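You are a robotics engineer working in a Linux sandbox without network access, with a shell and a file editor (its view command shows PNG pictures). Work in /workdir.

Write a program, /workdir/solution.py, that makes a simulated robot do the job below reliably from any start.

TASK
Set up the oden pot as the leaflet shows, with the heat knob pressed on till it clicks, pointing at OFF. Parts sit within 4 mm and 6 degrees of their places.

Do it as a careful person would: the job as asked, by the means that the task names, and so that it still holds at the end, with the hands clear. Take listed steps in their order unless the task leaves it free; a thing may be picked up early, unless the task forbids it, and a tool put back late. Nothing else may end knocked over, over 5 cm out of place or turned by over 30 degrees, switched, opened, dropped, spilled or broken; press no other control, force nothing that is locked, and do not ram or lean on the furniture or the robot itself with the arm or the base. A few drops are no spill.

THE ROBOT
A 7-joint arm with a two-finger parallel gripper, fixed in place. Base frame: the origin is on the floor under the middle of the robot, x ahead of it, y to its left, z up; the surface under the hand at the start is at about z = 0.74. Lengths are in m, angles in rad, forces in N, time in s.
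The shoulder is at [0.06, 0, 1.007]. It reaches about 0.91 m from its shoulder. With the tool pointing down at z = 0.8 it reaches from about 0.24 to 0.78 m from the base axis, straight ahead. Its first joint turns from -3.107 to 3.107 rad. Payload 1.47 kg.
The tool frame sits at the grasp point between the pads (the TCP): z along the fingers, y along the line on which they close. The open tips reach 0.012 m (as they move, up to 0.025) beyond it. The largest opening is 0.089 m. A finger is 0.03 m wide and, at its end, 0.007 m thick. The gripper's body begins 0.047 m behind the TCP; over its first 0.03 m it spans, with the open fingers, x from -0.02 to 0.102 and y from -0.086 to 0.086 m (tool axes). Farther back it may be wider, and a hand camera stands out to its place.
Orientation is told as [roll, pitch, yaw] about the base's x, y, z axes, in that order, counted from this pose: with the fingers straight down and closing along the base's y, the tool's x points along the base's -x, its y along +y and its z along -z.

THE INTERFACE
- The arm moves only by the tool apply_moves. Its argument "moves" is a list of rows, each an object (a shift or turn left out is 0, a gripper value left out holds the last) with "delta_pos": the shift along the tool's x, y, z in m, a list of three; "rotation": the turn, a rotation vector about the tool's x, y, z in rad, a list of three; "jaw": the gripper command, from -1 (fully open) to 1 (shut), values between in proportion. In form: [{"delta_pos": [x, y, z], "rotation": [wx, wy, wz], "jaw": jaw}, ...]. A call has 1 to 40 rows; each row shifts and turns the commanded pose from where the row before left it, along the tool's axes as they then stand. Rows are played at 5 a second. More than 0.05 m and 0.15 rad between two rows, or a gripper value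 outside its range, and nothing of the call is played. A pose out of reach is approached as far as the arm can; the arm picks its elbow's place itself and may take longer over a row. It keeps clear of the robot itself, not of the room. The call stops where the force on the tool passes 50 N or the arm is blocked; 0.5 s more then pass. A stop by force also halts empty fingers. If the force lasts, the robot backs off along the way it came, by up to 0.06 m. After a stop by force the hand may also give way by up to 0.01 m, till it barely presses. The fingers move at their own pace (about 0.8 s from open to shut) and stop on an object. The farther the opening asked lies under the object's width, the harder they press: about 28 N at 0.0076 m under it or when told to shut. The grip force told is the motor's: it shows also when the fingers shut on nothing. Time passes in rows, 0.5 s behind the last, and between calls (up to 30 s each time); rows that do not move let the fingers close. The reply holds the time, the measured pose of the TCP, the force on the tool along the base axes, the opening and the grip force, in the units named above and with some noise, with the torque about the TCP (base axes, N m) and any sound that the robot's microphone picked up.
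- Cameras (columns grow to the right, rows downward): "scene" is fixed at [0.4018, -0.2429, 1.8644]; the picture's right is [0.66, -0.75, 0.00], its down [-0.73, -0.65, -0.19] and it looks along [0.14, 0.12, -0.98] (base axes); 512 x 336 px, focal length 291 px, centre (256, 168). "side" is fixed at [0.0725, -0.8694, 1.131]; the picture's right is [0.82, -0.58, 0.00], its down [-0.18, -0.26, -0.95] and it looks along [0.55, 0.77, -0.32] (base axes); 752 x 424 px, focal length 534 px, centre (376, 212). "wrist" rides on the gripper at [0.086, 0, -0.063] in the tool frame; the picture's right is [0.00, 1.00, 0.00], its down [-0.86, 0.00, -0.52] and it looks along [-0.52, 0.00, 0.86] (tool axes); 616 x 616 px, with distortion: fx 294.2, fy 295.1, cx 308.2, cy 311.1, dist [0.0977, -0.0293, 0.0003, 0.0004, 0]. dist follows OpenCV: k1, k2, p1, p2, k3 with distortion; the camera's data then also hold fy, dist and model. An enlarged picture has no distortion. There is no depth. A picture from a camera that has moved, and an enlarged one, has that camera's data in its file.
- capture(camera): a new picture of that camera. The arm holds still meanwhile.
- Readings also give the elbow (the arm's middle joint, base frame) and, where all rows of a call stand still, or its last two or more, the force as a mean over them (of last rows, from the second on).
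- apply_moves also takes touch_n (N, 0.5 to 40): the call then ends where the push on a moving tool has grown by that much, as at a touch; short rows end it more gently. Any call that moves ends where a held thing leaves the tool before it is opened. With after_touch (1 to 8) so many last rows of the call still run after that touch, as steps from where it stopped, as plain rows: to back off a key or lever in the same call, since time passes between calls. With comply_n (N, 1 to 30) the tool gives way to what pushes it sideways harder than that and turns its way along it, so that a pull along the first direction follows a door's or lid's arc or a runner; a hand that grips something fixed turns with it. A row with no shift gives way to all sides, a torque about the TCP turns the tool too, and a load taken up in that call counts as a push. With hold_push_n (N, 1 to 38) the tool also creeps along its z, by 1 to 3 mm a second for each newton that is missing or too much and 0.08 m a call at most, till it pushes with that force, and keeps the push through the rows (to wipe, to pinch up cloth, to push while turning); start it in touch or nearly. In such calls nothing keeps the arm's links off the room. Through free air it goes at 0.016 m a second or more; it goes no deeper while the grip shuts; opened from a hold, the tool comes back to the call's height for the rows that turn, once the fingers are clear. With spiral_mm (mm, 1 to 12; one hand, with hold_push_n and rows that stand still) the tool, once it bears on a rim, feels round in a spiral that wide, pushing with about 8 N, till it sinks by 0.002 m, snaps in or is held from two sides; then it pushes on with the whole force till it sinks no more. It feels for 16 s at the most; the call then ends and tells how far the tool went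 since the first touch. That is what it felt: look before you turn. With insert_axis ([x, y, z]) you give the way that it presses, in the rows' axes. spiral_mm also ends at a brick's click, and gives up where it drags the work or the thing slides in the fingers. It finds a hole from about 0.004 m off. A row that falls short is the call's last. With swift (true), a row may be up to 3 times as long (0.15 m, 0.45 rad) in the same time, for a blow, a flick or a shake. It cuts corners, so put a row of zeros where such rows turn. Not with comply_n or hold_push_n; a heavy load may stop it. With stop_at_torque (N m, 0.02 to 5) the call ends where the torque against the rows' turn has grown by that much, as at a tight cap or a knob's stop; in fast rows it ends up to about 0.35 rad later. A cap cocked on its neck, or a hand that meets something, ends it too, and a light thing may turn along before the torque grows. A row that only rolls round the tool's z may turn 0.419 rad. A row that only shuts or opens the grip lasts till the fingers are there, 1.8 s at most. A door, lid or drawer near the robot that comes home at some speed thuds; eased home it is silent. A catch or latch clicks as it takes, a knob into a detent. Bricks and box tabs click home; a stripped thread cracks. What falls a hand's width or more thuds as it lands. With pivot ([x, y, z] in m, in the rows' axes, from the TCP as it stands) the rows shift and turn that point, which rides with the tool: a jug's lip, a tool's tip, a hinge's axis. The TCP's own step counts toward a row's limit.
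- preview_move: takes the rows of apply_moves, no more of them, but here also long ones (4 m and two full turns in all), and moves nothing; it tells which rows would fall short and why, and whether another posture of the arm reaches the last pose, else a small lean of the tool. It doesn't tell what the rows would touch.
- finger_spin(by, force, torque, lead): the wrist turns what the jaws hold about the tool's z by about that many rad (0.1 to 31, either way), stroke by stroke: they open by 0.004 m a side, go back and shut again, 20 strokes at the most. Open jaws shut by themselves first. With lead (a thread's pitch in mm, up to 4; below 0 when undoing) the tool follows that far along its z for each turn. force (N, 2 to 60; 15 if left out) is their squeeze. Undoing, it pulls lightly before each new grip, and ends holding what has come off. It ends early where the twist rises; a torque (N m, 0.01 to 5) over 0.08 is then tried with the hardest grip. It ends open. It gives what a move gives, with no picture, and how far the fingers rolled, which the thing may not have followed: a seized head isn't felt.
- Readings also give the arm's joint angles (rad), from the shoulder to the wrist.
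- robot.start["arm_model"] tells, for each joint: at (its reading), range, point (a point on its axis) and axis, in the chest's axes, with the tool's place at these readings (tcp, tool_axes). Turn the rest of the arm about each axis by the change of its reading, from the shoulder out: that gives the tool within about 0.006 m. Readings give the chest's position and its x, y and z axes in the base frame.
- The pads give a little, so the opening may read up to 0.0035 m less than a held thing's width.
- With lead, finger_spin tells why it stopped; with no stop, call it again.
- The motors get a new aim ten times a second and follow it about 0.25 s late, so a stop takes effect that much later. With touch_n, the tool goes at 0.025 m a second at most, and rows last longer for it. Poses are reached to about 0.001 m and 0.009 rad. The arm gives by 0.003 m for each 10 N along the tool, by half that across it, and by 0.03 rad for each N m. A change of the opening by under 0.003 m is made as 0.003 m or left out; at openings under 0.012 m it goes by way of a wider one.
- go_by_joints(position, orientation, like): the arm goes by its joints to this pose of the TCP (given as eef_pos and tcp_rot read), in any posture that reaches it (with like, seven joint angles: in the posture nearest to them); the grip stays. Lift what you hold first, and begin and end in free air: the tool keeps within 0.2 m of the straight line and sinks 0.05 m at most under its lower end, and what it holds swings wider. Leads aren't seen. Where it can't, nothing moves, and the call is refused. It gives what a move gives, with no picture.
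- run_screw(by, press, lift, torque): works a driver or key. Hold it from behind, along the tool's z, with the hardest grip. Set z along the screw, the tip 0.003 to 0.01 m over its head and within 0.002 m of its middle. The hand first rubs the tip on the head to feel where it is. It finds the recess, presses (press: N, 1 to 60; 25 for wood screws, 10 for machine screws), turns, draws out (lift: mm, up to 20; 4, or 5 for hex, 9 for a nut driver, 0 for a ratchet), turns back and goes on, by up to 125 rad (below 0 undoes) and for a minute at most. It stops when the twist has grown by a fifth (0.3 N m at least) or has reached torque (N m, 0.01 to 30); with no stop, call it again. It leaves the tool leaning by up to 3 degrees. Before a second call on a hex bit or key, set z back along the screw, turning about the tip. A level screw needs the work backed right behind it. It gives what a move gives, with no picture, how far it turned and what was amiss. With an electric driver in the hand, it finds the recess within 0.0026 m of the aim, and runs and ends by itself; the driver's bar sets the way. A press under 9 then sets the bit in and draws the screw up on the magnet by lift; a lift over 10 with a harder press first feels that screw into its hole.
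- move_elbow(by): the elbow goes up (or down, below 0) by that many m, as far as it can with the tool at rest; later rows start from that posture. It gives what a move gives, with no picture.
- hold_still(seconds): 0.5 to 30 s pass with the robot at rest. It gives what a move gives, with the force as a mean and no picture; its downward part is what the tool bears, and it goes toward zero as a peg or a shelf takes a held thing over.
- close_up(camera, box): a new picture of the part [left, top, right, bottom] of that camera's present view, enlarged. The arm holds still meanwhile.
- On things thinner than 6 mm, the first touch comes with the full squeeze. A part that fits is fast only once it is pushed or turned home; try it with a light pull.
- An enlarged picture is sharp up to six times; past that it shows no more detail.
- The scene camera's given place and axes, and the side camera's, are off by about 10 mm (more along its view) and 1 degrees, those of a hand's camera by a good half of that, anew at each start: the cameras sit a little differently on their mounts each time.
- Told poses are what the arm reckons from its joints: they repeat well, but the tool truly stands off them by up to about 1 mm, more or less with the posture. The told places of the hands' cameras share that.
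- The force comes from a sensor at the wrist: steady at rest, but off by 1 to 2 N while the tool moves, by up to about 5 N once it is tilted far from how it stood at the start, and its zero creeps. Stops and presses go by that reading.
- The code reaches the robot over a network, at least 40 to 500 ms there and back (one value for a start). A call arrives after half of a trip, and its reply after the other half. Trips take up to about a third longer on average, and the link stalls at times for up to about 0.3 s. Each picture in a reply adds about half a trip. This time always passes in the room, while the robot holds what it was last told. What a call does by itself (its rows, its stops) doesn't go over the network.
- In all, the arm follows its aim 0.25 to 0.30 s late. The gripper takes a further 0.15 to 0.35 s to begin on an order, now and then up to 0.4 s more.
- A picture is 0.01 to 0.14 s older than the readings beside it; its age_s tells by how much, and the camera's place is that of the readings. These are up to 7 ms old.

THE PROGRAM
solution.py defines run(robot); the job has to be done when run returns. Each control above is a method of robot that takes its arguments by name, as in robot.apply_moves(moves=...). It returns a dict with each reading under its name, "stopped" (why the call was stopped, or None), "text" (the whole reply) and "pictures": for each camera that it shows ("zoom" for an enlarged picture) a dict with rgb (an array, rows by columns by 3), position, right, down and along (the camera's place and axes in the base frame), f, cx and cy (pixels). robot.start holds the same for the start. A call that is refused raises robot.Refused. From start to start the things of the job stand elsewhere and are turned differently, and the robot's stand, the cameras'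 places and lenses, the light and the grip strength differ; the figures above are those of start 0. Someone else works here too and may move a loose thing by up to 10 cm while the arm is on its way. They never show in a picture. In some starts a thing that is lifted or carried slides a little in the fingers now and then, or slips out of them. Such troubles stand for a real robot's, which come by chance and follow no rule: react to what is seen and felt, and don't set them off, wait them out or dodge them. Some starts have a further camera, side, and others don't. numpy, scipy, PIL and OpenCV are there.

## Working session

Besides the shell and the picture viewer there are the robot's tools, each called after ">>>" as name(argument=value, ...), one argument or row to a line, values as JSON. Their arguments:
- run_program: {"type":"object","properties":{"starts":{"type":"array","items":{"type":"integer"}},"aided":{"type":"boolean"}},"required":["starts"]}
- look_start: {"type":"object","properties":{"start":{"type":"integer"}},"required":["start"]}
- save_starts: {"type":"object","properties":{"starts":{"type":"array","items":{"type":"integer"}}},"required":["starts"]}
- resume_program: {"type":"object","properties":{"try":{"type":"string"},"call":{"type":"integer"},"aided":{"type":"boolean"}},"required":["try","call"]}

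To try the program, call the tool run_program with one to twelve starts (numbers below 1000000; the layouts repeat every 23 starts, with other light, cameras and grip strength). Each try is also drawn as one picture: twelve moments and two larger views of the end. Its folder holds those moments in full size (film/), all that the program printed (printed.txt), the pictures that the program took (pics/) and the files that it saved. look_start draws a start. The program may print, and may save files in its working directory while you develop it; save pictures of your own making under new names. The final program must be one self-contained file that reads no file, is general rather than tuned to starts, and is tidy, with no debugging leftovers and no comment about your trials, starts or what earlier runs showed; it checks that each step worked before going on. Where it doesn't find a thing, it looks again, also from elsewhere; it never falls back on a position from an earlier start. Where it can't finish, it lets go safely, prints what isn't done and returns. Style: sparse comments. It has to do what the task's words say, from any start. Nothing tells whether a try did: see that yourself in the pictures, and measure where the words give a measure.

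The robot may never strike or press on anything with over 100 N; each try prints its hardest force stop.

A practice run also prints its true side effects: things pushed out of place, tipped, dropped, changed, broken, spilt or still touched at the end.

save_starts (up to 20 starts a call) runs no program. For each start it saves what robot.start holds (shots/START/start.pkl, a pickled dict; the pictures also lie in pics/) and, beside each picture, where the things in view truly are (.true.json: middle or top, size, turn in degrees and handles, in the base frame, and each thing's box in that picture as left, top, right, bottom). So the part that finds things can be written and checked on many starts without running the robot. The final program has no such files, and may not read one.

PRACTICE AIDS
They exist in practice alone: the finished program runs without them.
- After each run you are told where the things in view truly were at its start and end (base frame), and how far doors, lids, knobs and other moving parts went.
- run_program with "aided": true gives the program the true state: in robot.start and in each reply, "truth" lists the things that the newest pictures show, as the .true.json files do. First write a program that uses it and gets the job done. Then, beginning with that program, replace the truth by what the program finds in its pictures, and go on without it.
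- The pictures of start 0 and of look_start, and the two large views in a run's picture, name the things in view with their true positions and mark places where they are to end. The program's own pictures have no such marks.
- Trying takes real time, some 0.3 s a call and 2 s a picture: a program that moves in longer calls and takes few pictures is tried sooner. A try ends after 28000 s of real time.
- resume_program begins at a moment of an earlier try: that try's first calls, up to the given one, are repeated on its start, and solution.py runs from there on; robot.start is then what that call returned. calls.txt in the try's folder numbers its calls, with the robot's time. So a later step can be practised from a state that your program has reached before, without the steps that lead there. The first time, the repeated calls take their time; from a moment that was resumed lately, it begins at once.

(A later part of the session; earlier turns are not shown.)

```bash
cd /workdir/dev; sed -n 1,400p src/g_job.py
```

```text
# ---------------------------------------------------------------- the scene

SEARCH_ORDER = (HEATER, LEAFLET, PAN, PIERCED, PLAIN, STAND, LONG, SHORT, BASKET, WARMER, MUSTARD, KNOB)
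THREE_SIDES = ((-1.5, 0.5, 0.0), (0.0, 0.2, 0.7), (1.5, 0.5, 0.0))  # heading, slant and lean


class Scene:
    """Knows where the things are, and moves the hand among them to look."""

    def __init__(self, robot):
        self.robot, self.arm, self.mount = robot, Arm(robot), np.zeros(6)
        self.heater, self.leaflet, self.stand = Thing(HEATER), Thing(LEAFLET), Thing(STAND)
        self.parts = [Thing(kind) for kind in (KNOB, PAN, LONG, SHORT, SHORT, BASKET, PIERCED, PLAIN, WARMER, MUSTARD)]
        self.knob, self.pan, *self.dividers, self.basket, self.pierced, self.plain, self.warmer, self.mustard = self.parts
        self.things = [self.heater, self.leaflet, self.stand] + self.parts
        self.held, self.grasp, self.fences = None, None, []
        self.shade, self.outline, self.spots = None, None, None

    def around(self, *left_out):
        return [thing for thing in self.things if thing.pose is not None and thing not in left_out]

    def relief(self, margin):
        """The heights to keep clear of; while a thing is missing, it may stand anywhere."""
        missing = [thing.kind.height for thing in self.parts if thing.pose is None]
        return Relief(self.around(self.held) + self.fences, margin, TABLE + max(missing, default=0))

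    # ---- moving

    def hand_points(self):
        points = [PALM] + [solid.skin(0.012) for solid in finger_solids(self.arm.width)]
        return np.vstack(points + ([apply(self.grasp.hold, self.held.kind.skin)] if self.held else []))

    def expect(self, stopped):
        """Makes sure that a move ran through, and that the hand still holds what it held."""
        if self.held:
            self.held.pose = self.arm.pose @ self.grasp.hold
            if self.arm.width < 0.4 * self.grasp.grip.width * MM or 'left the tool' in (self.arm.reply['stopped'] or ''):
                back = (self.grasp.tool - self.arm.pose)[:2, 3]
                self.held.pose = shifted(self.held.pose, *(unit(back) * min(np.linalg.norm(back), 0.05)))
                self.held.lose()
                self.held = None
                raise Trouble('it slipped out of the fingers')
        if stopped:
            raise Trouble(stopped)

    def travel(self, goal):
        """Goes to a pose, with a second try if a joint comes to its end on the way."""
        if abs(self.arm.joints[2]) > (1.3 if self.held else 0.9):
            self.unwind()
        if self.cross(goal):
            self.unwind()
            self.expect(self.cross(goal))

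    def unwind(self):
        """Brings the elbow back up, with the hand high over the table."""
        high = from_polar([0.5, to_polar(self.arm.aim)[1] / 2, TABLE + 0.42, 0, 0, 0])
        self.cross(high)
        note('unwind %s' % self.arm.joints, self.heater, None)
        if self.arm.pose[2, 3] < TABLE + 0.25 or not self.arm.jump(high):
            raise Trouble('the arm could not unwind')
        self.expect(None)

    def cross(self, goal):
        """Rises, crosses over everything near the robot, and comes down on the goal. Tells if it fell short."""
        arm, relief, points = self.arm, self.relief(0.025), self.hand_points()
        start, end = to_polar(arm.aim), to_polar(goal)
        height, clearance = min(start[2], end[2]), 0.03 if self.held else 0.018
        for _ in range(6):
            first, last = [state if state[2] >= height else to_polar(arm.within_reach(from_polar(np.r_[state[:2], height, state[3:]])))
                           for state in (start, end)]
            middle = [first, last]
            if abs(first[1] - last[1]) > 0.25 or abs(first[5] - last[5]) > 0.6:
                middle[1:1] = [np.r_[0.6, state[1:3], state[3:5] / 2, state[5]] for state in (first, last) if state[0] > 0.63]
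            gaps = [relief.gap(apply(T, points)) for T in [from_polar(first)] + spread(middle, 0.03)]
            for joints in [arm.solve(from_polar(state)) for state in middle]:
                gaps += [] if joints is None else [relief.gap(arm.link_points(joints))]
            if min(gaps) > clearance:
                break
            height += min(clearance + 0.003 - min(gaps), 0.1)
        stopped = arm.play(spread([start] + middle + [end], 0.032 if self.held else 0.046)) or arm.settle(goal)
        self.expect(None if stopped == FELL_SHORT else stopped)
        return stopped

    def viewpoint(self, point, distance, heading, slant=0.3, lean=0.0, side=0.0):
        """A free tool pose that has a point in view: slant is the line of sight's angle to the fingers."""
        relief, points = self.relief(0.025), self.hand_points()
        azimuth = to_polar(frame(point, DOWN))[1]
        options = product((0, 0.05, 0.1, 0.16, 0.24), (0, 0.1, -0.1, 0.2, -0.2, 0.3, 0.45, 0.6, 0.75, 0.9), (1, 0.5, 0), (0, 0.25))
        options = sorted(options, key=lambda o: 8 * o[0] + abs(o[1] - lean) + abs(heading) * (1 - o[2]) + 2 * o[3])
        for more, outward, share, ahead in options:
            sight = unit(np.array([-np.tan(slant - ahead), np.tan(side), 1]))
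            R = from_polar([0, azimuth, 0, 0, -outward, share * np.clip(heading, -2.3, 2.3)])[:3, :3]
            T = frame(point - R @ (CAMERA[:3, 3] + (distance + more) * sight), R)
            if 0.23 < to_polar(T)[0] < 0.7 + 0.08 * outward and relief.gap(apply(T, points)) > 0.025:
                joints = self.arm.solve(T)
                if joints is not None and joints[3] > 0.85 and joints[5] > 0.25:
                    return T
        raise Trouble('there is no place to look from')

    # ---- looking

    def capture(self):
        return View(self.robot.capture(camera='wrist')['pictures']['wrist'], self.mount, self.arm.pose, self.arm.width)

    def enlarge(self, view, thing):
        pixels = view.project(apply(thing.pose, thing.kind.skin))
        low, high = pixels.min(0).clip(0, view.size), pixels.max(0).clip(0, view.size)
        half = np.clip((high - low).max() / 2 + 15, 60, view.size.min() / 2)
        middle = ((low + high) / 2).clip(half, view.size - half)
        reply = self.robot.close_up(camera='wrist', box=[int(v) for v in np.r_[middle - half, middle + half]])
        return View(reply['pictures']['zoom'], self.mount, view.tool, view.width)

    def look_at(self, thing, heading, slant=0.3, lean=0.0):
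        """A wide and an enlarged view of a thing."""
        kind = thing.kind
        point = apply(thing.pose, [0, 0, kind.height * 0.8])
        self.travel(self.viewpoint(point, max(0.17, 2.1 * kind.radius), heading, slant, lean))
        view = self.capture()
        return [view, self.enlarge(view, thing)]

    def sweep(self, number):
        """Pictures of the whole table, from other places for each number."""
        views = []
        radius, height, lean, azimuths = ((0.5, 0.44, 0.45, (0.6, -0.1, -0.8)), (0.6, 0.38, 0.6, (-0.9, -0.45, 0.1, 0.5)),
                                          (0.4, 0.36, 0.3, (0.8, 0.25, -0.4, -1.0)))[number % 3]
        for azimuth in azimuths:
            T = from_polar([radius, azimuth, TABLE + height, 0, -lean, 0])
            if self.shade is not None or views or not self.arm.jump(T):
                self.travel(T)
            views.append(self.capture())
        return views

    def map_table(self, views):
        """Finds the table's colour and outline."""
        self.shade = table_shade(views)
        x, y = np.meshgrid(np.arange(0.1, 1.2, 0.012), np.arange(-0.95, 0.95, 0.012))
        spots = np.c_[x.ravel(), y.ravel(), np.full(x.size, TABLE)]
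        bare = np.any([view.clues(self.shade).besides([]).bare(spots) for view in views], axis=0)
        bare = cv2.morphologyEx(bare.reshape(x.shape).astype(np.uint8), cv2.MORPH_OPEN, np.ones((5, 5))).ravel() > 0
        if bare.sum() < 500:
            raise Trouble('the table is not in sight')
        self.outline = cv2.convexHull(spots[bare, :2].astype(np.float32))
        self.spots = np.array([spot for spot in spots if self.inset(spot) > 0 and np.hypot(*spot[:2]) < 1.05])
        corners = cv2.boxPoints(cv2.minAreaRect(self.outline))
        for a, b in zip(corners, np.roll(corners, -1, 0)):
            out = (a + b) / 2 - corners.mean(0)
            if abs(out[1]) > abs(out[0]):
                self.fences.append(Thing(FENCE, upright(*(a + b) / 2, TABLE, np.arctan2(out[1], out[0]))))

    def inset(self, spot):
        return cv2.pointPolygonTest(self.outline, (float(spot[0]), float(spot[1])), True)

    def find(self, kind, views, others, step=0.008):
        """Seeks a thing that stands on the table, or a divider in the stand."""
        if kind in (LONG, SHORT):
            if self.stand.pose is None:
                return NOTHING
            steps = [[x, y * MM, 0.01, roll, 0, 0] for x in np.arange(-0.04, 0.041, 0.004) for _, y in SLOTS for roll in (-0.07, 0, 0.07)]
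            return match(kind, self.stand.pose @ nudges(np.array(steps)), views, others, self.shade, SLOTTED, step=0.003)
        yaws = np.arange(-0.9, 0.9, 0.06) if kind is LEAFLET else None
        return match(kind, uprights(kind, self.spots, yaws), views, others, self.shade, step=step)

    def find_fallen(self, thing, views):
        """Seeks a thing in any pose, mostly near where it was last."""
        kind, others = thing.kind, self.around()
        near = (thing.last @ kind.middle)[:2, 3] + RANDOM.normal(size=(160000, 2)) * RANDOM.choice([0.03, 0.07, 0.14], (160000, 1))
        far = RANDOM.choice(self.spots, 60000)[:, :2] + RANDOM.uniform(-0.006, 0.006, (60000, 2))
        poses = tumbled(kind, np.vstack([near, far]), yaw_of(thing.last), Relief(others, 0.002))
        return match(kind, poses, views, others, self.shade, FREE, count=60)

    def recognise(self, views):
        """Seeks all that is missing, the large things first."""
        for thing in sorted(self.things, key=lambda thing: SEARCH_ORDER.index(thing.kind)):
            if thing.pose is None:
                loaded = thing is self.stand and all(part.pose is None for part in self.dividers)
                found = self.find(RACK if loaded else thing.kind, views, self.around())
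                if loaded:
                    found = found._replace(pose=fit(STAND, found.pose, views, self.around(), (found.pose, LEVEL / 4), spans=WIDE)[0])
                note('find', thing, found)
                if thing in self.parts and thing.last is not None:
                    fallen = self.find_fallen(thing, views)
                    note('find fallen', thing, fallen)
                    found = fallen if fallen.merit() > found.merit() + 0.3 else found
                if found.score > 0.45 and found.quality > 0.3:
                    thing.pose = found.pose

    def survey(self):
        views = self.sweep(0)
        self.map_table(views)
        for number in range(1, 5):
            found = self.find(HEATER, views[-4:], [], step=0.015)
            if found.score > 0.5:
                self.heater.pose = found.pose
                self.leaflet.pose = self.find(LEAFLET, views[-4:], [], step=0.015).pose
                if self.calibrate():
                    break
            views = self.sweep(number)
        else:
            raise Trouble('the heater was not found')
        self.leaflet.lose()
        for number in (1, 2, None):
            self.recognise(views)
            if number is None or len(self.around()) == len(self.things):
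                break
            views = self.sweep(number)

    def calibrate(self):
        """Looks at the heater from all round, to learn how the camera sits on the hand."""
        wide, enlarged, middle = [], [], apply(self.heater.pose, [0, 0, 0.06])
        for heading, distance, slant, side in ((-2.0, 0.3, 0.3, 0), (-1.0, 0.4, 0.1, 0.45), (0, 0.25, 0.55, 0),
                                               (0, 0.42, 0.3, -0.5), (1.0, 0.4, 0.0, 0), (2.0, 0.3, 0.3, 0)):
            self.travel(self.viewpoint(middle, distance, heading, slant, side=side))
            wide.append(self.capture())
            enlarged.append(self.enlarge(wide[-1], self.heater))
        found = fit_mount(self.heater.pose, wide, enlarged, self.shade)
        note('mount %s' % (self.mount / MM), self.heater, found)
        if found.quality < 0.7:
            self.mount[:] = 0
            return False
        self.heater.pose = found.pose
        return True

    def square_heading(self, thing):
        """The heading nearest to outward from which a thing's long side lies across the picture."""
        return wrap(yaw_of(thing.pose) + PI / 2 - to_polar(upright(*thing.pose[:3, 3]) @ frame(R=DOWN))[1], PI)

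    def refit(self, thing, views, spread=0.002):
        """Takes up a small shift of a standing thing; tells the share of its edges that were seen."""
        spreads = np.r_[spread, spread, LEVEL[2:5], 5 * spread]
        pose, quality = fit(thing.kind, thing.pose, views, self.around(thing), (thing.pose, spreads))
        note('refit', thing, Match(0, quality, pose))
        if quality > 0.4:
            thing.pose = pose
        return quality

    def move_pot(self, pose):
        """Takes a new pose for the heater, and the parts in it along."""
        change = pose @ inverse(self.heater.pose)
        for thing in [self.heater] + [part for part in self.parts if part.placed]:
            thing.pose = straight(change @ thing.pose)

    def follow_pot(self, views):
        """Measures the heater and the pan anew; tells whether they were about where they had been."""
        pose = self.heater.pose
        pose, quality = fit(HEATER, pose, views, self.around(self.heater), (pose, LEVEL * [0.15, 0.15, 1, 1, 1, 0.05]))
        note('pot', self.heater, Match(0, quality, pose))
        if quality > 0.4:
            self.move_pot(pose)
        return max(quality, self.refit(self.pan, views) if self.pan.placed else 0) > 0.4

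    def find_pot(self):
        """Looks for the heater where it is not as expected."""
        pot = [self.heater] + [part for part in self.parts if part.placed]
        for side in THREE_SIDES:
            views = self.look_at(self.heater, *side)
            if self.follow_pot(views):
                return
            found = match(joined(pot), scatter(HEATER, self.heater.pose, 0.108, 0.012), views[:1], self.around(*pot), self.shade, step=0.012)
            note('find pot', self.heater, found)
            if found.quality > 0.55:
                return self.move_pot(found.pose)
        raise Trouble('the heater was not found again')

    def measure(self, thing):
        """Finds the exact pose of a thing that is about where it was expected. Gives the views, if it is there."""
        kind, pose, others = thing.kind, thing.pose, self.around(thing)
        standing = tilt_of(pose) < 0.01 and abs(pose[2, 3] - TABLE) < 0.001
        slotted = kind in (LONG, SHORT) and tilt_of(pose) < 0.16 and abs(pose[2, 3] - TABLE - 0.01) < 0.002
        if standing or slotted:
            views = self.look_at(thing, self.square_heading(thing) if kind in (LONG, SHORT, PAN) else 0)
            poses = scatter(kind, pose, 0.012) if standing else pose @ nudges(np.outer(np.arange(-12, 13), np.eye(6)[0]) * MM)
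            found = match(kind, poses, views, others, self.shade, LEVEL if standing else SLOTTED, step=0.004, count=12)
            note('measure', thing, found)
            if found.quality > 0.45 and found.quality + found.score / 2 > 1.0:
                thing.pose = found.pose
                return views
        views = [view for side in THREE_SIDES for view in self.look_at(thing, *side)]
        shakes = nudges(RANDOM.normal(size=(600, 6)) * [0.005, 0.005, 0.005, 0.1, 0.05, 2 if kind is KNOB else 0.05])
        found = match(kind, pose @ kind.middle @ shakes @ inverse(kind.middle), views[1::2], others, self.shade, FREE, 0.004, 12)
        note('measure free', thing, found)
        if found.quality > 0.4 and found.quality + found.score / 3 > 0.8:
            thing.pose = found.pose
            return views
        return None

    def seek(self, thing, number):
        """Looks for a missing thing: round where it was last, later all over the table."""
        self.arm.set_opening(0.089)
        if thing.last is None or number % 2:
            views = self.sweep(number)
        else:
            views, point = [], np.r_[(thing.last @ thing.kind.middle)[:2, 3], TABLE + 0.04]
            for heading, slant, lean in THREE_SIDES:
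                self.travel(self.viewpoint(point, 0.32 + 0.04 * number, heading + 0.25 * number, 0.8 * slant, lean))
                views.append(self.capture())
        self.recognise(views)
        if self.recheck(views):
            self.recognise(views)

    def in_sight(self, thing, views):
        return sum(len(view.shown(thing.kind, thing.pose, self.around(thing))) for view in views) > 0.3 * len(thing.kind.edges)

    def recheck(self, views):
        """Forgets the poses of the loose things that the pictures show to be gone, and gives those things."""
        gone = []
        for thing in self.around(self.heater, self.leaflet):
            kind, pose, others = thing.kind, thing.pose, self.around(thing)
            if not thing.placed and self.in_sight(thing, views):
                if fit(kind, pose, views, others, (pose, FREE / 8), spans=(0.004, 0.002, 0.001))[1] < 0.25:
                    note('gone', thing, None)
                    gone.append(thing)
        for thing in gone:
            thing.lose()
        return gone

    def locate(self, thing):
        """Measures a thing, and makes sure of those near it. Gives the views."""
        for number in range(6):
            views = thing.pose is not None and self.measure(thing)
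            if views:
                for other in self.recheck(views[::2]):
                    if other.pose is None:
                        self.seek(other, 0)
                if thing.pose is not None:
                    return views
            thing.lose()
            if number < 5:
                self.seek(thing, number)
        raise Stuck('it was not found')


# ---------------------------------------------------------------- the job

PAD = frame((0, 0, 0.012))


class Job(Scene):
    """Takes the parts and sets them in their places."""

    # ---- places

    def place_of(self, thing):
        heater, kind = self.heater.pose, thing.kind
        if kind in (KNOB, PAN, MUSTARD):
            spot = {KNOB: (119, -45, 71), PAN: (-31, 0, 24), MUSTARD: (119, 42, 70)}[kind]
            return heater @ frame(np.array(spot) * MM)
        if kind is WARMER:
            return upright(*apply(self.pierced.pose, np.array([-16.3, 39.3, 0]) * MM)[:2], TABLE + 27.5 * MM)
        pan = self.nearest_place(self.pan, heater)
        pan = upright(*self.pan.pose[:2, 3], pan[2, 3], yaw_of(heater) + wrap(yaw_of(self.pan.pose) - yaw_of(heater), PI))
        if kind is SHORT:
            return pan @ upright((36.2 if thing is self.dividers[1] else -36.2) * MM, 0, 3.5 * MM, PI / 2)
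        spot = {LONG: (0, 0, 3.5), BASKET: (72.3, -39.4, 3.5), PIERCED: (-56.3, 0, 65), PLAIN: (56.3, 0, 65)}[kind]
        return pan @ frame(np.array(spot) * MM)

    def nearest_place(self, thing, pose):
        """The thing's place, turned as near to a pose as it may be."""
        place, period = self.place_of(thing), thing.kind.period
        twist = yaw_of(pose) - yaw_of(place)
        return place @ frame(R=about_z(twist - (wrap(twist, period) if period else 0)))

    def misfit(self, thing):
        return inverse(self.nearest_place(thing, thing.pose)) @ thing.pose

    def in_place(self, thing, height=0.001, slack=0.0022):
        error, guided = self.misfit(thing), thing.kind not in (BASKET, PIERCED, PLAIN)
        note('error %s %.1f' % (error[:3, 3] / MM, np.degrees(yaw_of(error))), thing, None)
        return (np.linalg.norm(error[:2, 3]) < (0.0035 if guided else slack) and abs(error[2, 3]) < height
                and tilt_of(error) < 0.08 and abs(yaw_of(error)) < (0.3 if thing is self.knob else 0.06))

    def sits(self, thing):
        """Looks at the pot and tells whether the thing is in its place."""
        kind, views = thing.kind, self.look_at(self.heater, self.square_heading(self.heater))
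        if self.follow_pot(views):
            self.review(views[1:], thing)
        place = self.nearest_place(thing, thing.pose)
        views, others = [views[0], self.enlarge(views[0], Thing(kind, place))], self.around(thing)
        level, quality = fit(kind, place, views, others, (place, LEVEL / 4))
        free = fit(kind, level, views, others, (level @ kind.middle, FREE / 4))
        note('check free %.2f' % free[1], thing, Match(0, quality, level))
        if quality > max(0.5, free[1] - 0.1):
            thing.pose = level
            if self.in_place(thing):
                return True
        self.follow_pot(self.locate(thing)[::2])
        return self.in_place(thing, 0.003)

    def review(self, views, newest):
        """Reopens the step of a part that has been pushed from its place, unless another part keeps it there."""
        for part, cover in ((self.basket, self.plain), (self.pierced, self.warmer), (self.plain, None), (self.warmer, None), (self.mustard, None)):
            if part.placed and self.in_sight(part, views):
                kept = self.refit(part, views) > 0.3 and self.in_place(part, 0.003, 0.0033)
                part.placed = kept or (cover is not None and (cover is newest or cover.placed))
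                if not part.placed:
                    note('REOPENED', part, None)

    def perches(self, kind):
        """Poses in which a divider lies across a corner of the pan, with an edge free to be taken by its faces."""
```

```bash
cd /workdir/dev; sed -n 400,740p src/g_job.py; cat src/z_aid.py src/zz_run.py src/x1.py
```

```text
        """Poses in which a divider lies across a corner of the pan, with an edge free to be taken by its faces."""
        poses = []
        for x, y, twist, shift, roll, end in product((1, -1), (1, -1), (0, 0.3, -0.3), (15, -15), (1, -1), (0, PI)):
            corner = self.pan.pose @ upright(0.11 * x, 0.08 * y, 0.0715, np.arctan2(y, x))
            middle = corner @ upright(-0.032, shift * MM, 0, PI / 2 + twist + end)
            poses.append(middle @ inverse(kind.middle) @ kind.rolled(roll * PI / 2))
        return poses

    def free_spots(self, thing):
        """Bare spots on the table within easy reach, the nearest first."""
        room = (thing.kind.height / 2 if thing.kind is WARMER else thing.kind.radius) + 0.03
        relief = Relief(self.around(thing), room)
        spots = [from_polar([radius, azimuth, TABLE, 0, 0, 0])[:3, 3]
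                 for radius in np.arange(0.36, 0.66, 0.03) for azimuth in np.arange(-1.2, 1.2, 0.06)]
        spots = [spot for spot in spots if relief.gap(spot[None]) > -0.001 and self.inset(spot) > room]
        return sorted(spots, key=lambda spot: np.linalg.norm(spot - thing.pose[:3, 3]))

    def free_places(self, thing, planner, lying=False):
        """Where a grasp could stand or lay a thing, so that it is easier to take from there."""
        kind, spots = thing.kind, self.free_spots(thing)
        poses = [upright(*spot, yaw) for spot in spots[:15] + spots[15::4] for yaw in np.arange(16) * PI / 8]
        options = np.array(poses + (self.perches(kind) if kind in (LONG, SHORT) else [])).reshape(-1, 4, 4)
        goals, verdicts = variants(kind, self.place_of(thing)), {}

        def easy(number, place):
            if number not in verdicts:
                onward = poses[number // 16 * 16:][:16] if lying else goals
                limit = 2.3 if lying else 3.5 if number >= len(poses) else 1.0
                verdicts[number] = planner.transfer(Thing(kind, place), lambda _: onward, lying, limit)[0]
            return verdicts[number]

        def places(grasp):
            candidates = options
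            if lying:
                # Laid down by a quarter turn about the closing line, with its top along x.
                line = grasp.hold[1, :3] * np.sign(np.cross(grasp.hold[1, :3], UP) @ -grasp.hold[2, :3])
                R = np.array([UP, -line, np.cross(UP, -line)])
                candidates = options @ frame((0, 0, grasp.grip.width * MM / 2), R) @ inverse(kind.middle)
            tools = candidates @ inverse(grasp.hold)
            costs = 4 * np.linalg.norm(tools[:, :3, 3] - grasp.tool[:3, 3], axis=1) - (tools[:, :3, :3] * grasp.tool[:3, :3]).sum((1, 2)) / 4
            for number in np.argsort(costs):
                if verdicts.get(number, True) and planner.strain(tools[number], grasp.grip) is not None and easy(number, candidates[number]):
                    return [candidates[number]]
            return []
        return places

    # ---- handling

    def plan(self, thing):
        """A grasp, the place that it brings the thing to, and whether that is the thing's own."""
        planner, kind = Planner(self.arm, self.around(thing) + self.fences), thing.kind
        if not kind.round or tilt_of(thing.pose) < 0.2:
            goals = variants(kind, self.place_of(thing))
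            grasp, place = planner.transfer(thing, lambda _: goals)
            if grasp:
                return grasp, place, True
        grasp, place = planner.transfer(thing, self.free_places(thing, planner), rough=True)
        if grasp is None and tilt_of(thing.pose) > 0.2 and kind in (KNOB, BASKET, WARMER, MUSTARD):
            grasp, place = planner.transfer(thing, self.free_places(thing, planner, lying=True), rough=True)
        return grasp, place, False

    def plan_push(self, thing):
        """The first and last tool pose of a push that brings a thing to where it can be taken, or nearer to there."""
        pose, spots = thing.pose, np.array(self.free_spots(thing)).reshape(-1, 3)
        pushes = Planner(self.arm, self.around(thing) + self.fences).pushes(thing)
        pushes.sort(key=lambda push: np.linalg.norm(spots - (pose @ thing.kind.middle)[:3, 3] - push.shift, axis=1).min(initial=1))
        for push in sorted(pushes[:16], key=lambda push: np.linalg.norm(push.shift)):
            thing.pose = shifted(pose, *push.shift)
            grasp, thing.pose = self.plan(thing)[0], pose
            if grasp:
                return push
        if not pushes:
            raise Stuck('the hand cannot get at it where it lies')
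        return pushes[0]

    def push(self, thing):
        """Pushes a thing along with the shut fingertips."""
        arm, push = self.arm, self.plan_push(thing)
        note('push %s from %s' % (push.shift, to_polar(push.first)), thing, None)
        arm.set_opening(0)
        self.travel(arm.within_reach(shifted(push.first, z=0.06)))
        arm.line(shifted(push.first, z=0.02))
        arm.line(shifted(push.first, z=-0.002), pace=0.004, touch_n=4)
        if arm.pose[2, 3] < push.first[2, 3] + 0.004:
            arm.settle(shifted(arm.aim, z=0.0003))
            arm.line(shifted(arm.aim, *(push.last - push.first)[:3, 3]), pace=0.005, touch_n=10)
            thing.pose = shifted(thing.pose, *(push.shift + (arm.aim - push.last)[:3, 3] * [1, 1, 0]))
            arm.line(shifted(arm.aim, *(-0.005 * unit(push.shift))))
        thing.failed_holds.clear()
        self.withdraw()

    def confirm(self, thing, grasp):
        """A last look before the fingers go down. Gives the tool pose for the thing as it now stands."""
        views, others, kind = [self.capture()], self.around(thing), thing.kind
        freedom = (upright(*grasp.tool[:3, 3]), np.array([0.0015, 0.0015, 0.0003, 0.003, 0.003, 0.02]))
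        pose, quality = fit(kind, thing.pose, views, others, freedom)
        note('confirm', thing, Match(0, quality, pose))
        if quality < 0.72 and tilt_of(pose) < 0.01:
            rival = match(kind, scatter(kind, thing.pose, 0.104, 0.008), views, others, self.shade, count=12)
            note('rival', thing, rival)
            if rival.quality > quality + 0.1 and np.linalg.norm(rival.pose[:3, 3] - pose[:3, 3]) > 0.002:
                thing.pose = rival.pose
                raise Trouble('it has been moved')
        if quality < 0.3:
            raise Trouble('it is no longer there')
        tool, thing.pose = pose @ inverse(thing.pose) @ grasp.tool, pose
        return frame(tool[:3, 3], about_z(wrap(yaw_of(tool @ inverse(grasp.tool))) * bool(kind.period)) @ grasp.tool[:3, :3])

    def take(self, thing, grasp):
        """Closes the fingers on a thing."""
        arm, grip, tool, way = self.arm, grasp.grip, grasp.tool, way_out(grasp.tool)
        arm.set_opening(grip.opening * MM)
        top = apply(thing.pose, thing.kind.skin)[:, 2].max()
        tips = apply(tool, np.vstack([solid.corners for solid in finger_solids(arm.width)]))[:, 2].min()
        above = arm.within_reach(shifted(tool, *(way * (top - tips + 0.025 if way is UP else 0.05))))
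        self.travel(above)
        if tilt_of(thing.pose) < 0.2:
            tool = self.confirm(thing, grasp)
            above = shifted(above, *(tool - grasp.tool)[:3, 3])
            arm.line(above)
        blocked = arm.line(shifted(tool, *(0.002 * way)), pace=0.01, touch_n=5)
        if not blocked and grip.side % PI:
            # A flat plate is taken with the fingertips just over what it lies on.
            arm.line(shifted(tool, z=-0.006), pace=0.004, touch_n=5)
            tool = frame(arm.pose[:3, 3] + UP * (tip_reach(grip.width * MM) - tip_reach(arm.width) + 0.0005), tool[:3, :3])
        if not blocked:
            arm.settle(tool)
            if abs(arm.set_opening(0) - grip.width * MM) < max(0.002, 0.1 * grip.width * MM):
                self.held, self.grasp = thing, grasp
                return
        thing.failed_holds.append(grasp.hold)
        arm.set_opening(grip.opening * MM)
        arm.line(above, pace=0.015)
        raise Trouble('the fingers met something on the way' if blocked else 'the fingers did not close on it as they should')

    def pick(self, thing, grasp):
        self.take(thing, grasp)
        way = way_out(grasp.tool) if abs(grasp.tool[2, 1]) < 0.5 else UP
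        self.expect(self.arm.line(shifted(self.arm.aim, *(0.015 * way)), pace=0.006))

    def check_hold(self, view):
        """Measures how the thing lies in the fingers, where the camera can tell."""
        thing, tool = self.held, view.tool
        if thing.kind not in (PAN, LONG, SHORT, BASKET):
            freedom, before = (tool @ PAD, np.array([0.002, 0.0005, 0.004, 0.004, 0.05, 0.01])), tool @ self.grasp.hold
            fits = [(*fit(thing.kind, shifted(before, z=-drop), [view], [], freedom, before, (0.003, 0.002, 0.0012, 0.0008, 0.0005)), drop)
                    for drop in (0, 0.003, 0.006, 0.01, 0.014)]
            pose, quality, _ = max(fits, key=lambda found: found[1] - 3 * found[2])
            note('hold', thing, Match(0, quality, pose))
            if quality > 0.45:
                thing.pose, self.grasp = pose, self.grasp._replace(hold=inverse(tool) @ pose)

    def over(self, thing, place):
        """The tool pose that holds a thing just clear above a place."""
        lift = 0.022 - Relief(self.around(thing), 0.01).gap(apply(place, thing.kind.skin))
        return shifted(place @ inverse(self.grasp.hold), z=lift)

    def put(self, thing, place):
        """Sets the held thing in its own place; tells whether it went in."""
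        for _ in range(3):
            self.travel(self.over(thing, place))
            view = self.capture()
            self.check_hold(view)
            if not self.follow_pot([view]):
                self.find_pot()
                self.travel(self.over(thing, self.nearest_place(thing, place)))
            elif thing.kind is WARMER:
                self.refit(self.pierced, [view])
            place = self.nearest_place(thing, place)
            self.expect(self.arm.settle(self.over(thing, place)))
            if self.seat(thing, place):
                self.let_go()
                return True
        return False

    def put_aside(self, thing, place):
        self.travel(self.over(thing, place))
        self.check_hold(self.capture())
        self.expect(self.arm.settle(self.over(thing, place)))
        self.lower(place @ inverse(self.grasp.hold))
        self.let_go()

    def lower(self, tool):
        """Lowers the held thing until something bears it; tells how far the tool then is above a pose."""
        arm, rest = self.arm, self.arm.feel()
        for _ in range(8):
            stopped = arm.line(shifted(tool, z=-0.004), pace=0.008, touch_n=3)
            self.expect(None)
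            height = arm.pose[2, 3] - tool[2, 3]
            if not stopped or height < 0.0025:
                break
            self.expect(arm.line(shifted(arm.aim, z=-0.0015)))
            force = arm.feel() - rest
            note('lower h %.1f f %s' % (height / MM, force), self.held, None)
            if force[2] > 1.5:
                self.expect(arm.line(shifted(arm.aim, z=0.001)))
                break
        note('lowered h %.1f' % (height / MM), self.held, None)
        return height

    def seat(self, thing, place):
        """Lowers the held thing into a place. Where it catches on an edge, it feels round for the way in."""
        arm, tool = self.arm, place @ inverse(self.grasp.hold)
        slack = 0.021 if thing.kind in (PAN, LONG, SHORT, BASKET) else 0.0035
        for tries in range(3):
            if self.lower(tool) < slack:
                return True
            if tries < 2:
                arm.play([arm.aim] * 5, hold_push_n=6, spiral_mm=4, insert_axis=(-arm.aim[2, :3]).tolist())
                note('spiral %s %s' % ((arm.pose[:3, 3] - tool[:3, 3]) / MM, arm.reply['text'][:260].replace('\n', ' ')), thing, None)
                self.expect(None)
                arm.aim, tool = frame(arm.pose[:3, 3], tool[:3, :3]), shifted(tool, *(arm.pose - tool)[:2, 3])
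                self.expect(arm.line(shifted(arm.aim, z=0.001)))
        return False

    def let_go(self):
        arm = self.arm
        arm.set_opening(max(self.grasp.grip.opening * MM, arm.width))
        self.held = None
        if way_out(arm.aim) is not UP:
            arm.line(shifted(arm.aim, *(0.05 * way_out(arm.aim))), pace=0.012)
        self.withdraw()

    def withdraw(self):
        arm = self.arm
        gap = Relief(self.around(), 0.01).gap(apply(arm.aim, self.hand_points()))
        arm.line(arm.within_reach(shifted(arm.aim, z=max(0.0, 0.012 - gap))), pace=0.015)

    def free_hand(self):
        """Sets down what the hand holds, and lifts the hand clear."""
        try:
            if self.held:
                planner = Planner(self.arm, self.around(self.held) + self.fences)
                for place in self.free_places(self.held, planner)(self.grasp):
                    self.put_aside(self.held, place)
        except Trouble as trouble:
            print(f'setting down: {trouble}')
        try:
            if self.held:
                self.lower(shifted(self.arm.aim, z=TABLE - self.arm.aim[2, 3]))
                self.let_go()
            self.withdraw()
        except Trouble as trouble:
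            print(f'letting go: {trouble}')

    # ---- the knob

    def press_knob(self):
        """Presses the knob home with the shut fingertips, until it clicks."""
        arm = self.arm
        top = apply(self.place_of(self.knob), [0, 0, 0.0195])
        arm.set_opening(0)
        T = frame(top + [0, 0, tip_reach(0)], from_polar(to_polar(arm.aim) * [1, 1, 1, 0, 0, 1])[:3, :3])
        self.travel(shifted(T, z=0.02))
        rest, push = arm.feel(), np.zeros(3)
        arm.line(shifted(T, z=-0.004), pace=0.005, touch_n=4)
        while not self.clicked() and push[2] < 46 and arm.aim[2, 3] > T[2, 3] - 0.025:
            step = np.r_[np.clip(push[:2] * 1e-4, -0.002, 0.002), -np.clip((47 - push[2]) * 2.5e-4, 0.0007, 0.004)]
            if arm.play([shifted(arm.aim, *step)] * 3):
                break
            push = np.array(arm.reply['force']) - rest
            note('press %s %s' % (push, (arm.pose[:3, 3] - T[:3, 3]) / MM), self.knob, None)
        arm.line(shifted(T, z=0.03), pace=0.008)

    def clicked(self):
        return any(word in sound for sound in self.arm.sounds for word in ('snap', 'click'))

    def turn_knob(self):
        """Turns the knob on its shaft until it points at OFF; tells whether it does."""
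        knob = self.knob
        for _ in range(4):
            if abs(yaw_of(self.misfit(knob))) < 0.045:
                return True
            grasp, place, final = self.plan(knob)
            if not final:
                break
            self.take(knob, grasp)
            axis = frame(knob.pose[:3, 3])
            self.arm.line(axis @ frame(R=about_z(-yaw_of(self.misfit(knob)))) @ inverse(axis) @ self.arm.aim, stop_at_torque=0.3)
            self.let_go()
            if not self.sits(knob):
                break
        return False

    def fasten_knob(self):
        for _ in range(2):
            if self.turn_knob() and not self.clicked():
                self.press_knob()
                if not self.sits(self.knob):
                    return False
        return self.clicked() and abs(yaw_of(self.misfit(self.knob))) < 0.07

    # ---- the steps

    def advance(self, thing):
        """Brings a part one step nearer to its place; tells whether it is there."""
        self.locate(thing)
        if np.linalg.norm(self.misfit(thing)[:3, 3]) > 0.004 or not self.in_place(thing, 0.003):
            grasp, place, final = self.plan(thing)
            if grasp is None:
                self.push(thing)
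                return False
            note('%s %s %s -> %s' % ('final' if final else 'fetch', np.array(grasp.grip, float), to_polar(grasp.tool), to_polar(place @ inverse(grasp.hold))), thing, None)
            self.pick(thing, grasp)
            self.arm.sounds.clear()
            if not final:
                self.put_aside(thing, place)
                return False
            if not self.put(thing, place):
                raise Trouble('it does not go in')
            if not self.sits(thing):
                return False
        return thing is not self.knob or self.fasten_knob()

    def set_up(self):
        self.survey()
        while self.pending():
            thing = self.pending()[0]
            thing.tries += 1
            if thing.tries > 20:
                raise Stuck(f'the {thing.kind.name} would not go into its place')
            try:
                thing.placed = self.advance(thing)
            except Trouble as trouble:
                note(f'TROUBLE {trouble}', thing, None)
                self.free_hand()

    def pending(self):
        return [part for part in self.parts if not part.placed]


def run(robot):
    job = Job(robot)
    try:
        job.set_up()
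    except (Trouble, Stuck, robot.Refused) as reason:
        job.free_hand()
        print(f'not done ({reason}):', ', '.join(part.kind.name for part in job.pending()))
    job.capture()


# ================= dev harness
import pickle, time, traceback
np.set_printoptions(precision=2, suppress=True, linewidth=200)
LOG, TRUTH, TAG, PICS = [], {}, [''], [0]
class Spy:
    def __init__(s, robot):
        s.r, s.start, s.Refused, s.n, s.last = robot, robot.start, robot.Refused, 0, None
    def __getattr__(s, name):
        def call(**k):
            r = getattr(s.r, name)(**k); s.n += 1
            e = {a: b for a, b in r.items() if a not in ('pictures', 'text')}
            e.update(n=s.n, call=name, tag=TAG[0])
            if r.get('heard') or (r.get('stopped') and 'as much as was asked' not in r['stopped']): print('   !!', s.n, name, r.get('heard'), r.get('stopped'))
            if r.get('pictures'):
                cam, p = list(r['pictures'].items())[0]
                e.update(cam=cam, pic={a: b for a, b in p.items() if a != 'rgb'}, arm=s.last)
                if name == 'capture' and 'truth' in r: TRUTH['now'] = r['truth']
                PICS[0] += 1
            if 'eef_pos' in r: s.last = {a: r[a] for a in ('eef_pos', 'tcp_rot', 'width', 'joint angles')}
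            LOG.append(e)
            return r
        return call
def true_poses(kind, truth=None):
    out = []
    for t in truth or TRUTH['now']:
        if t['name'] == kind.name:
            z = t['centre'][2] - t['size'][2] / 2
            foot = .01 * (kind in (LONG, SHORT))
            if abs(z - TABLE - foot) < .002: z = TABLE + foot
            out.append((upright(*t['centre'][:2], z, np.radians(t['yaw'])), t))
    return out
def note(what, thing, found):
    txt = '%d/%d %s: %s' % (len(LOG), PICS[0] - 1, thing.kind.name, what)
    if found is not None and found.pose is not None:
        T = found.pose; txt += ' s%.2f q%.2f' % found[:2]
        if thing.pose is not None: txt += ' moved %s' % ((T[:3, 3] - thing.pose[:3, 3]) / MM).round(1)
        seen = [t for e in LOG[-12:] if e['call'] == 'capture' for t in e.get('truth', [])] if what.startswith('find') else TRUTH.get('now', [])
        c = true_poses(thing.kind, seen) if seen else []
        if c:
            p, t = min(c, key=lambda c: np.linalg.norm(c[0][:3, 3] - T[:3, 3])); d = (apply(T, [0, 0, thing.kind.height / 2]) - t['centre']) / MM
            dy = np.degrees(wrap(yaw_of(T) - yaw_of(p), thing.kind.period or 1e-6))
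            txt += ' err %s y%.1f t%.0f/%d%s' % (d.round(1), dy, np.degrees(tilt_of(T)), t['tilt'], ' <<<' * int(thing.kind is not LEAFLET and (np.abs(d).max() > (8 if what == 'find' else 3) or abs(dy) > 4)))
    if LOG: LOG[-1].setdefault('notes', []).append((what, thing.kind.name, thing.pose, found and tuple(found)))
    print(txt)
_run = globals().get("_run", run)
def _cap(self, _c=Scene.capture):
    v = _c(self); LOG[-1].update(world=[(t.kind.name, t.pose) for t in self.things], mount=self.mount.copy(), shade=self.shade)
    if self.held: LOG[-1]['hold'] = self.grasp.hold
    return v
Scene.capture = _cap
def run(robot):
    import contextlib, io
    t0 = time.time(); c0 = time.process_time(); out = io.StringIO()
    with contextlib.redirect_stdout(out):
        try: _run(Spy(robot))
        except Exception: print('CRASH', traceback.format_exc()[-1200:])
    text = out.getvalue(); pickle.dump(LOG, open('log.pkl', 'wb')); open('dev.txt', 'w').write(text)
    import resource
    print('real %.0f cpu %.0f calls %d MB %d' % (time.time() - t0, time.process_time() - c0, len(LOG), resource.getrusage(resource.RUSAGE_SELF).ru_maxrss / 1000), *[l[:60] for l in text.split('\n') if any(k in l for k in ('CRASH', 'TROUBLE', 'not done', 'REOPENED')) and 'forced' not in l][:8], sep='; ')

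def drop_on_way(job, goal, row):
    arm = job.arm
    def play(poses, **k):
        batch = [arm.aim] + list(poses[:row + 3]); rows = []
        for i, (a, b) in enumerate(zip(batch, batch[1:])):
            s = inverse(a) @ b; rows.append({'delta_pos': s[:3, 3].tolist(), 'rotation': rotvec(s).tolist()})
            if i == min(row, len(batch) - 2): rows[-1]['jaw'] = float(1 - (arm.width + .005) / 0.0445)
        arm.read(arm.robot.apply_moves(moves=rows)); arm.aim = arm.pose
        del arm.play
        arm.reply['stopped'] = 'left the tool'
        try: job.expect(None)
        except Trouble: raise Trouble('forced drop')
    arm.play = play
    job.cross(goal)

def _put(job, thing, place, _put=Job.put):
    rnd = job.__dict__.setdefault('rnd', np.random.default_rng(int(job.heater.pose[0, 3] * 1e6)))
    if not getattr(thing, 'dropped', 0):
        thing.dropped = 1; k = thing.kind; st = to_polar(job.arm.aim)
        mode = SCRIPT(k, rnd)
        note('forced ' + mode, thing, None)
        if mode == 'way':
            drop_on_way(job, job.over(thing, place), rnd.integers(2, 20))
        elif mode == 'early':
            drop_on_way(job, job.over(thing, place), rnd.integers(0, 4))
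        elif mode == 'tilt':
            spot = job.free_spots(thing)[rnd.integers(0, 6)]; p = to_polar(frame(spot, DOWN))
            lean = -1.25 if k.sides else -.4
            T = from_polar([max(p[0], .58), p[1], TABLE + .09 + .06 * (k is WARMER), 0, lean, 0])
            job.travel(T); drop_on_way(job, shifted(job.arm.aim, z=.002), 0)
        elif mode == 'flat':
            spot = job.free_spots(thing)[rnd.integers(0, 3)]; p = to_polar(frame(spot, DOWN))
            job.travel(from_polar([p[0], p[1], TABLE + .11, .6 * rnd.choice([-1, 1]), 0, rnd.uniform(-.5, .5)])); drop_on_way(job, shifted(job.arm.aim, z=.002), 0)
    return _put(job, thing, place)
Job.put = _put
def SCRIPT(k, rnd):
    return 'way' if rnd.random() < .7 else 'none'
```

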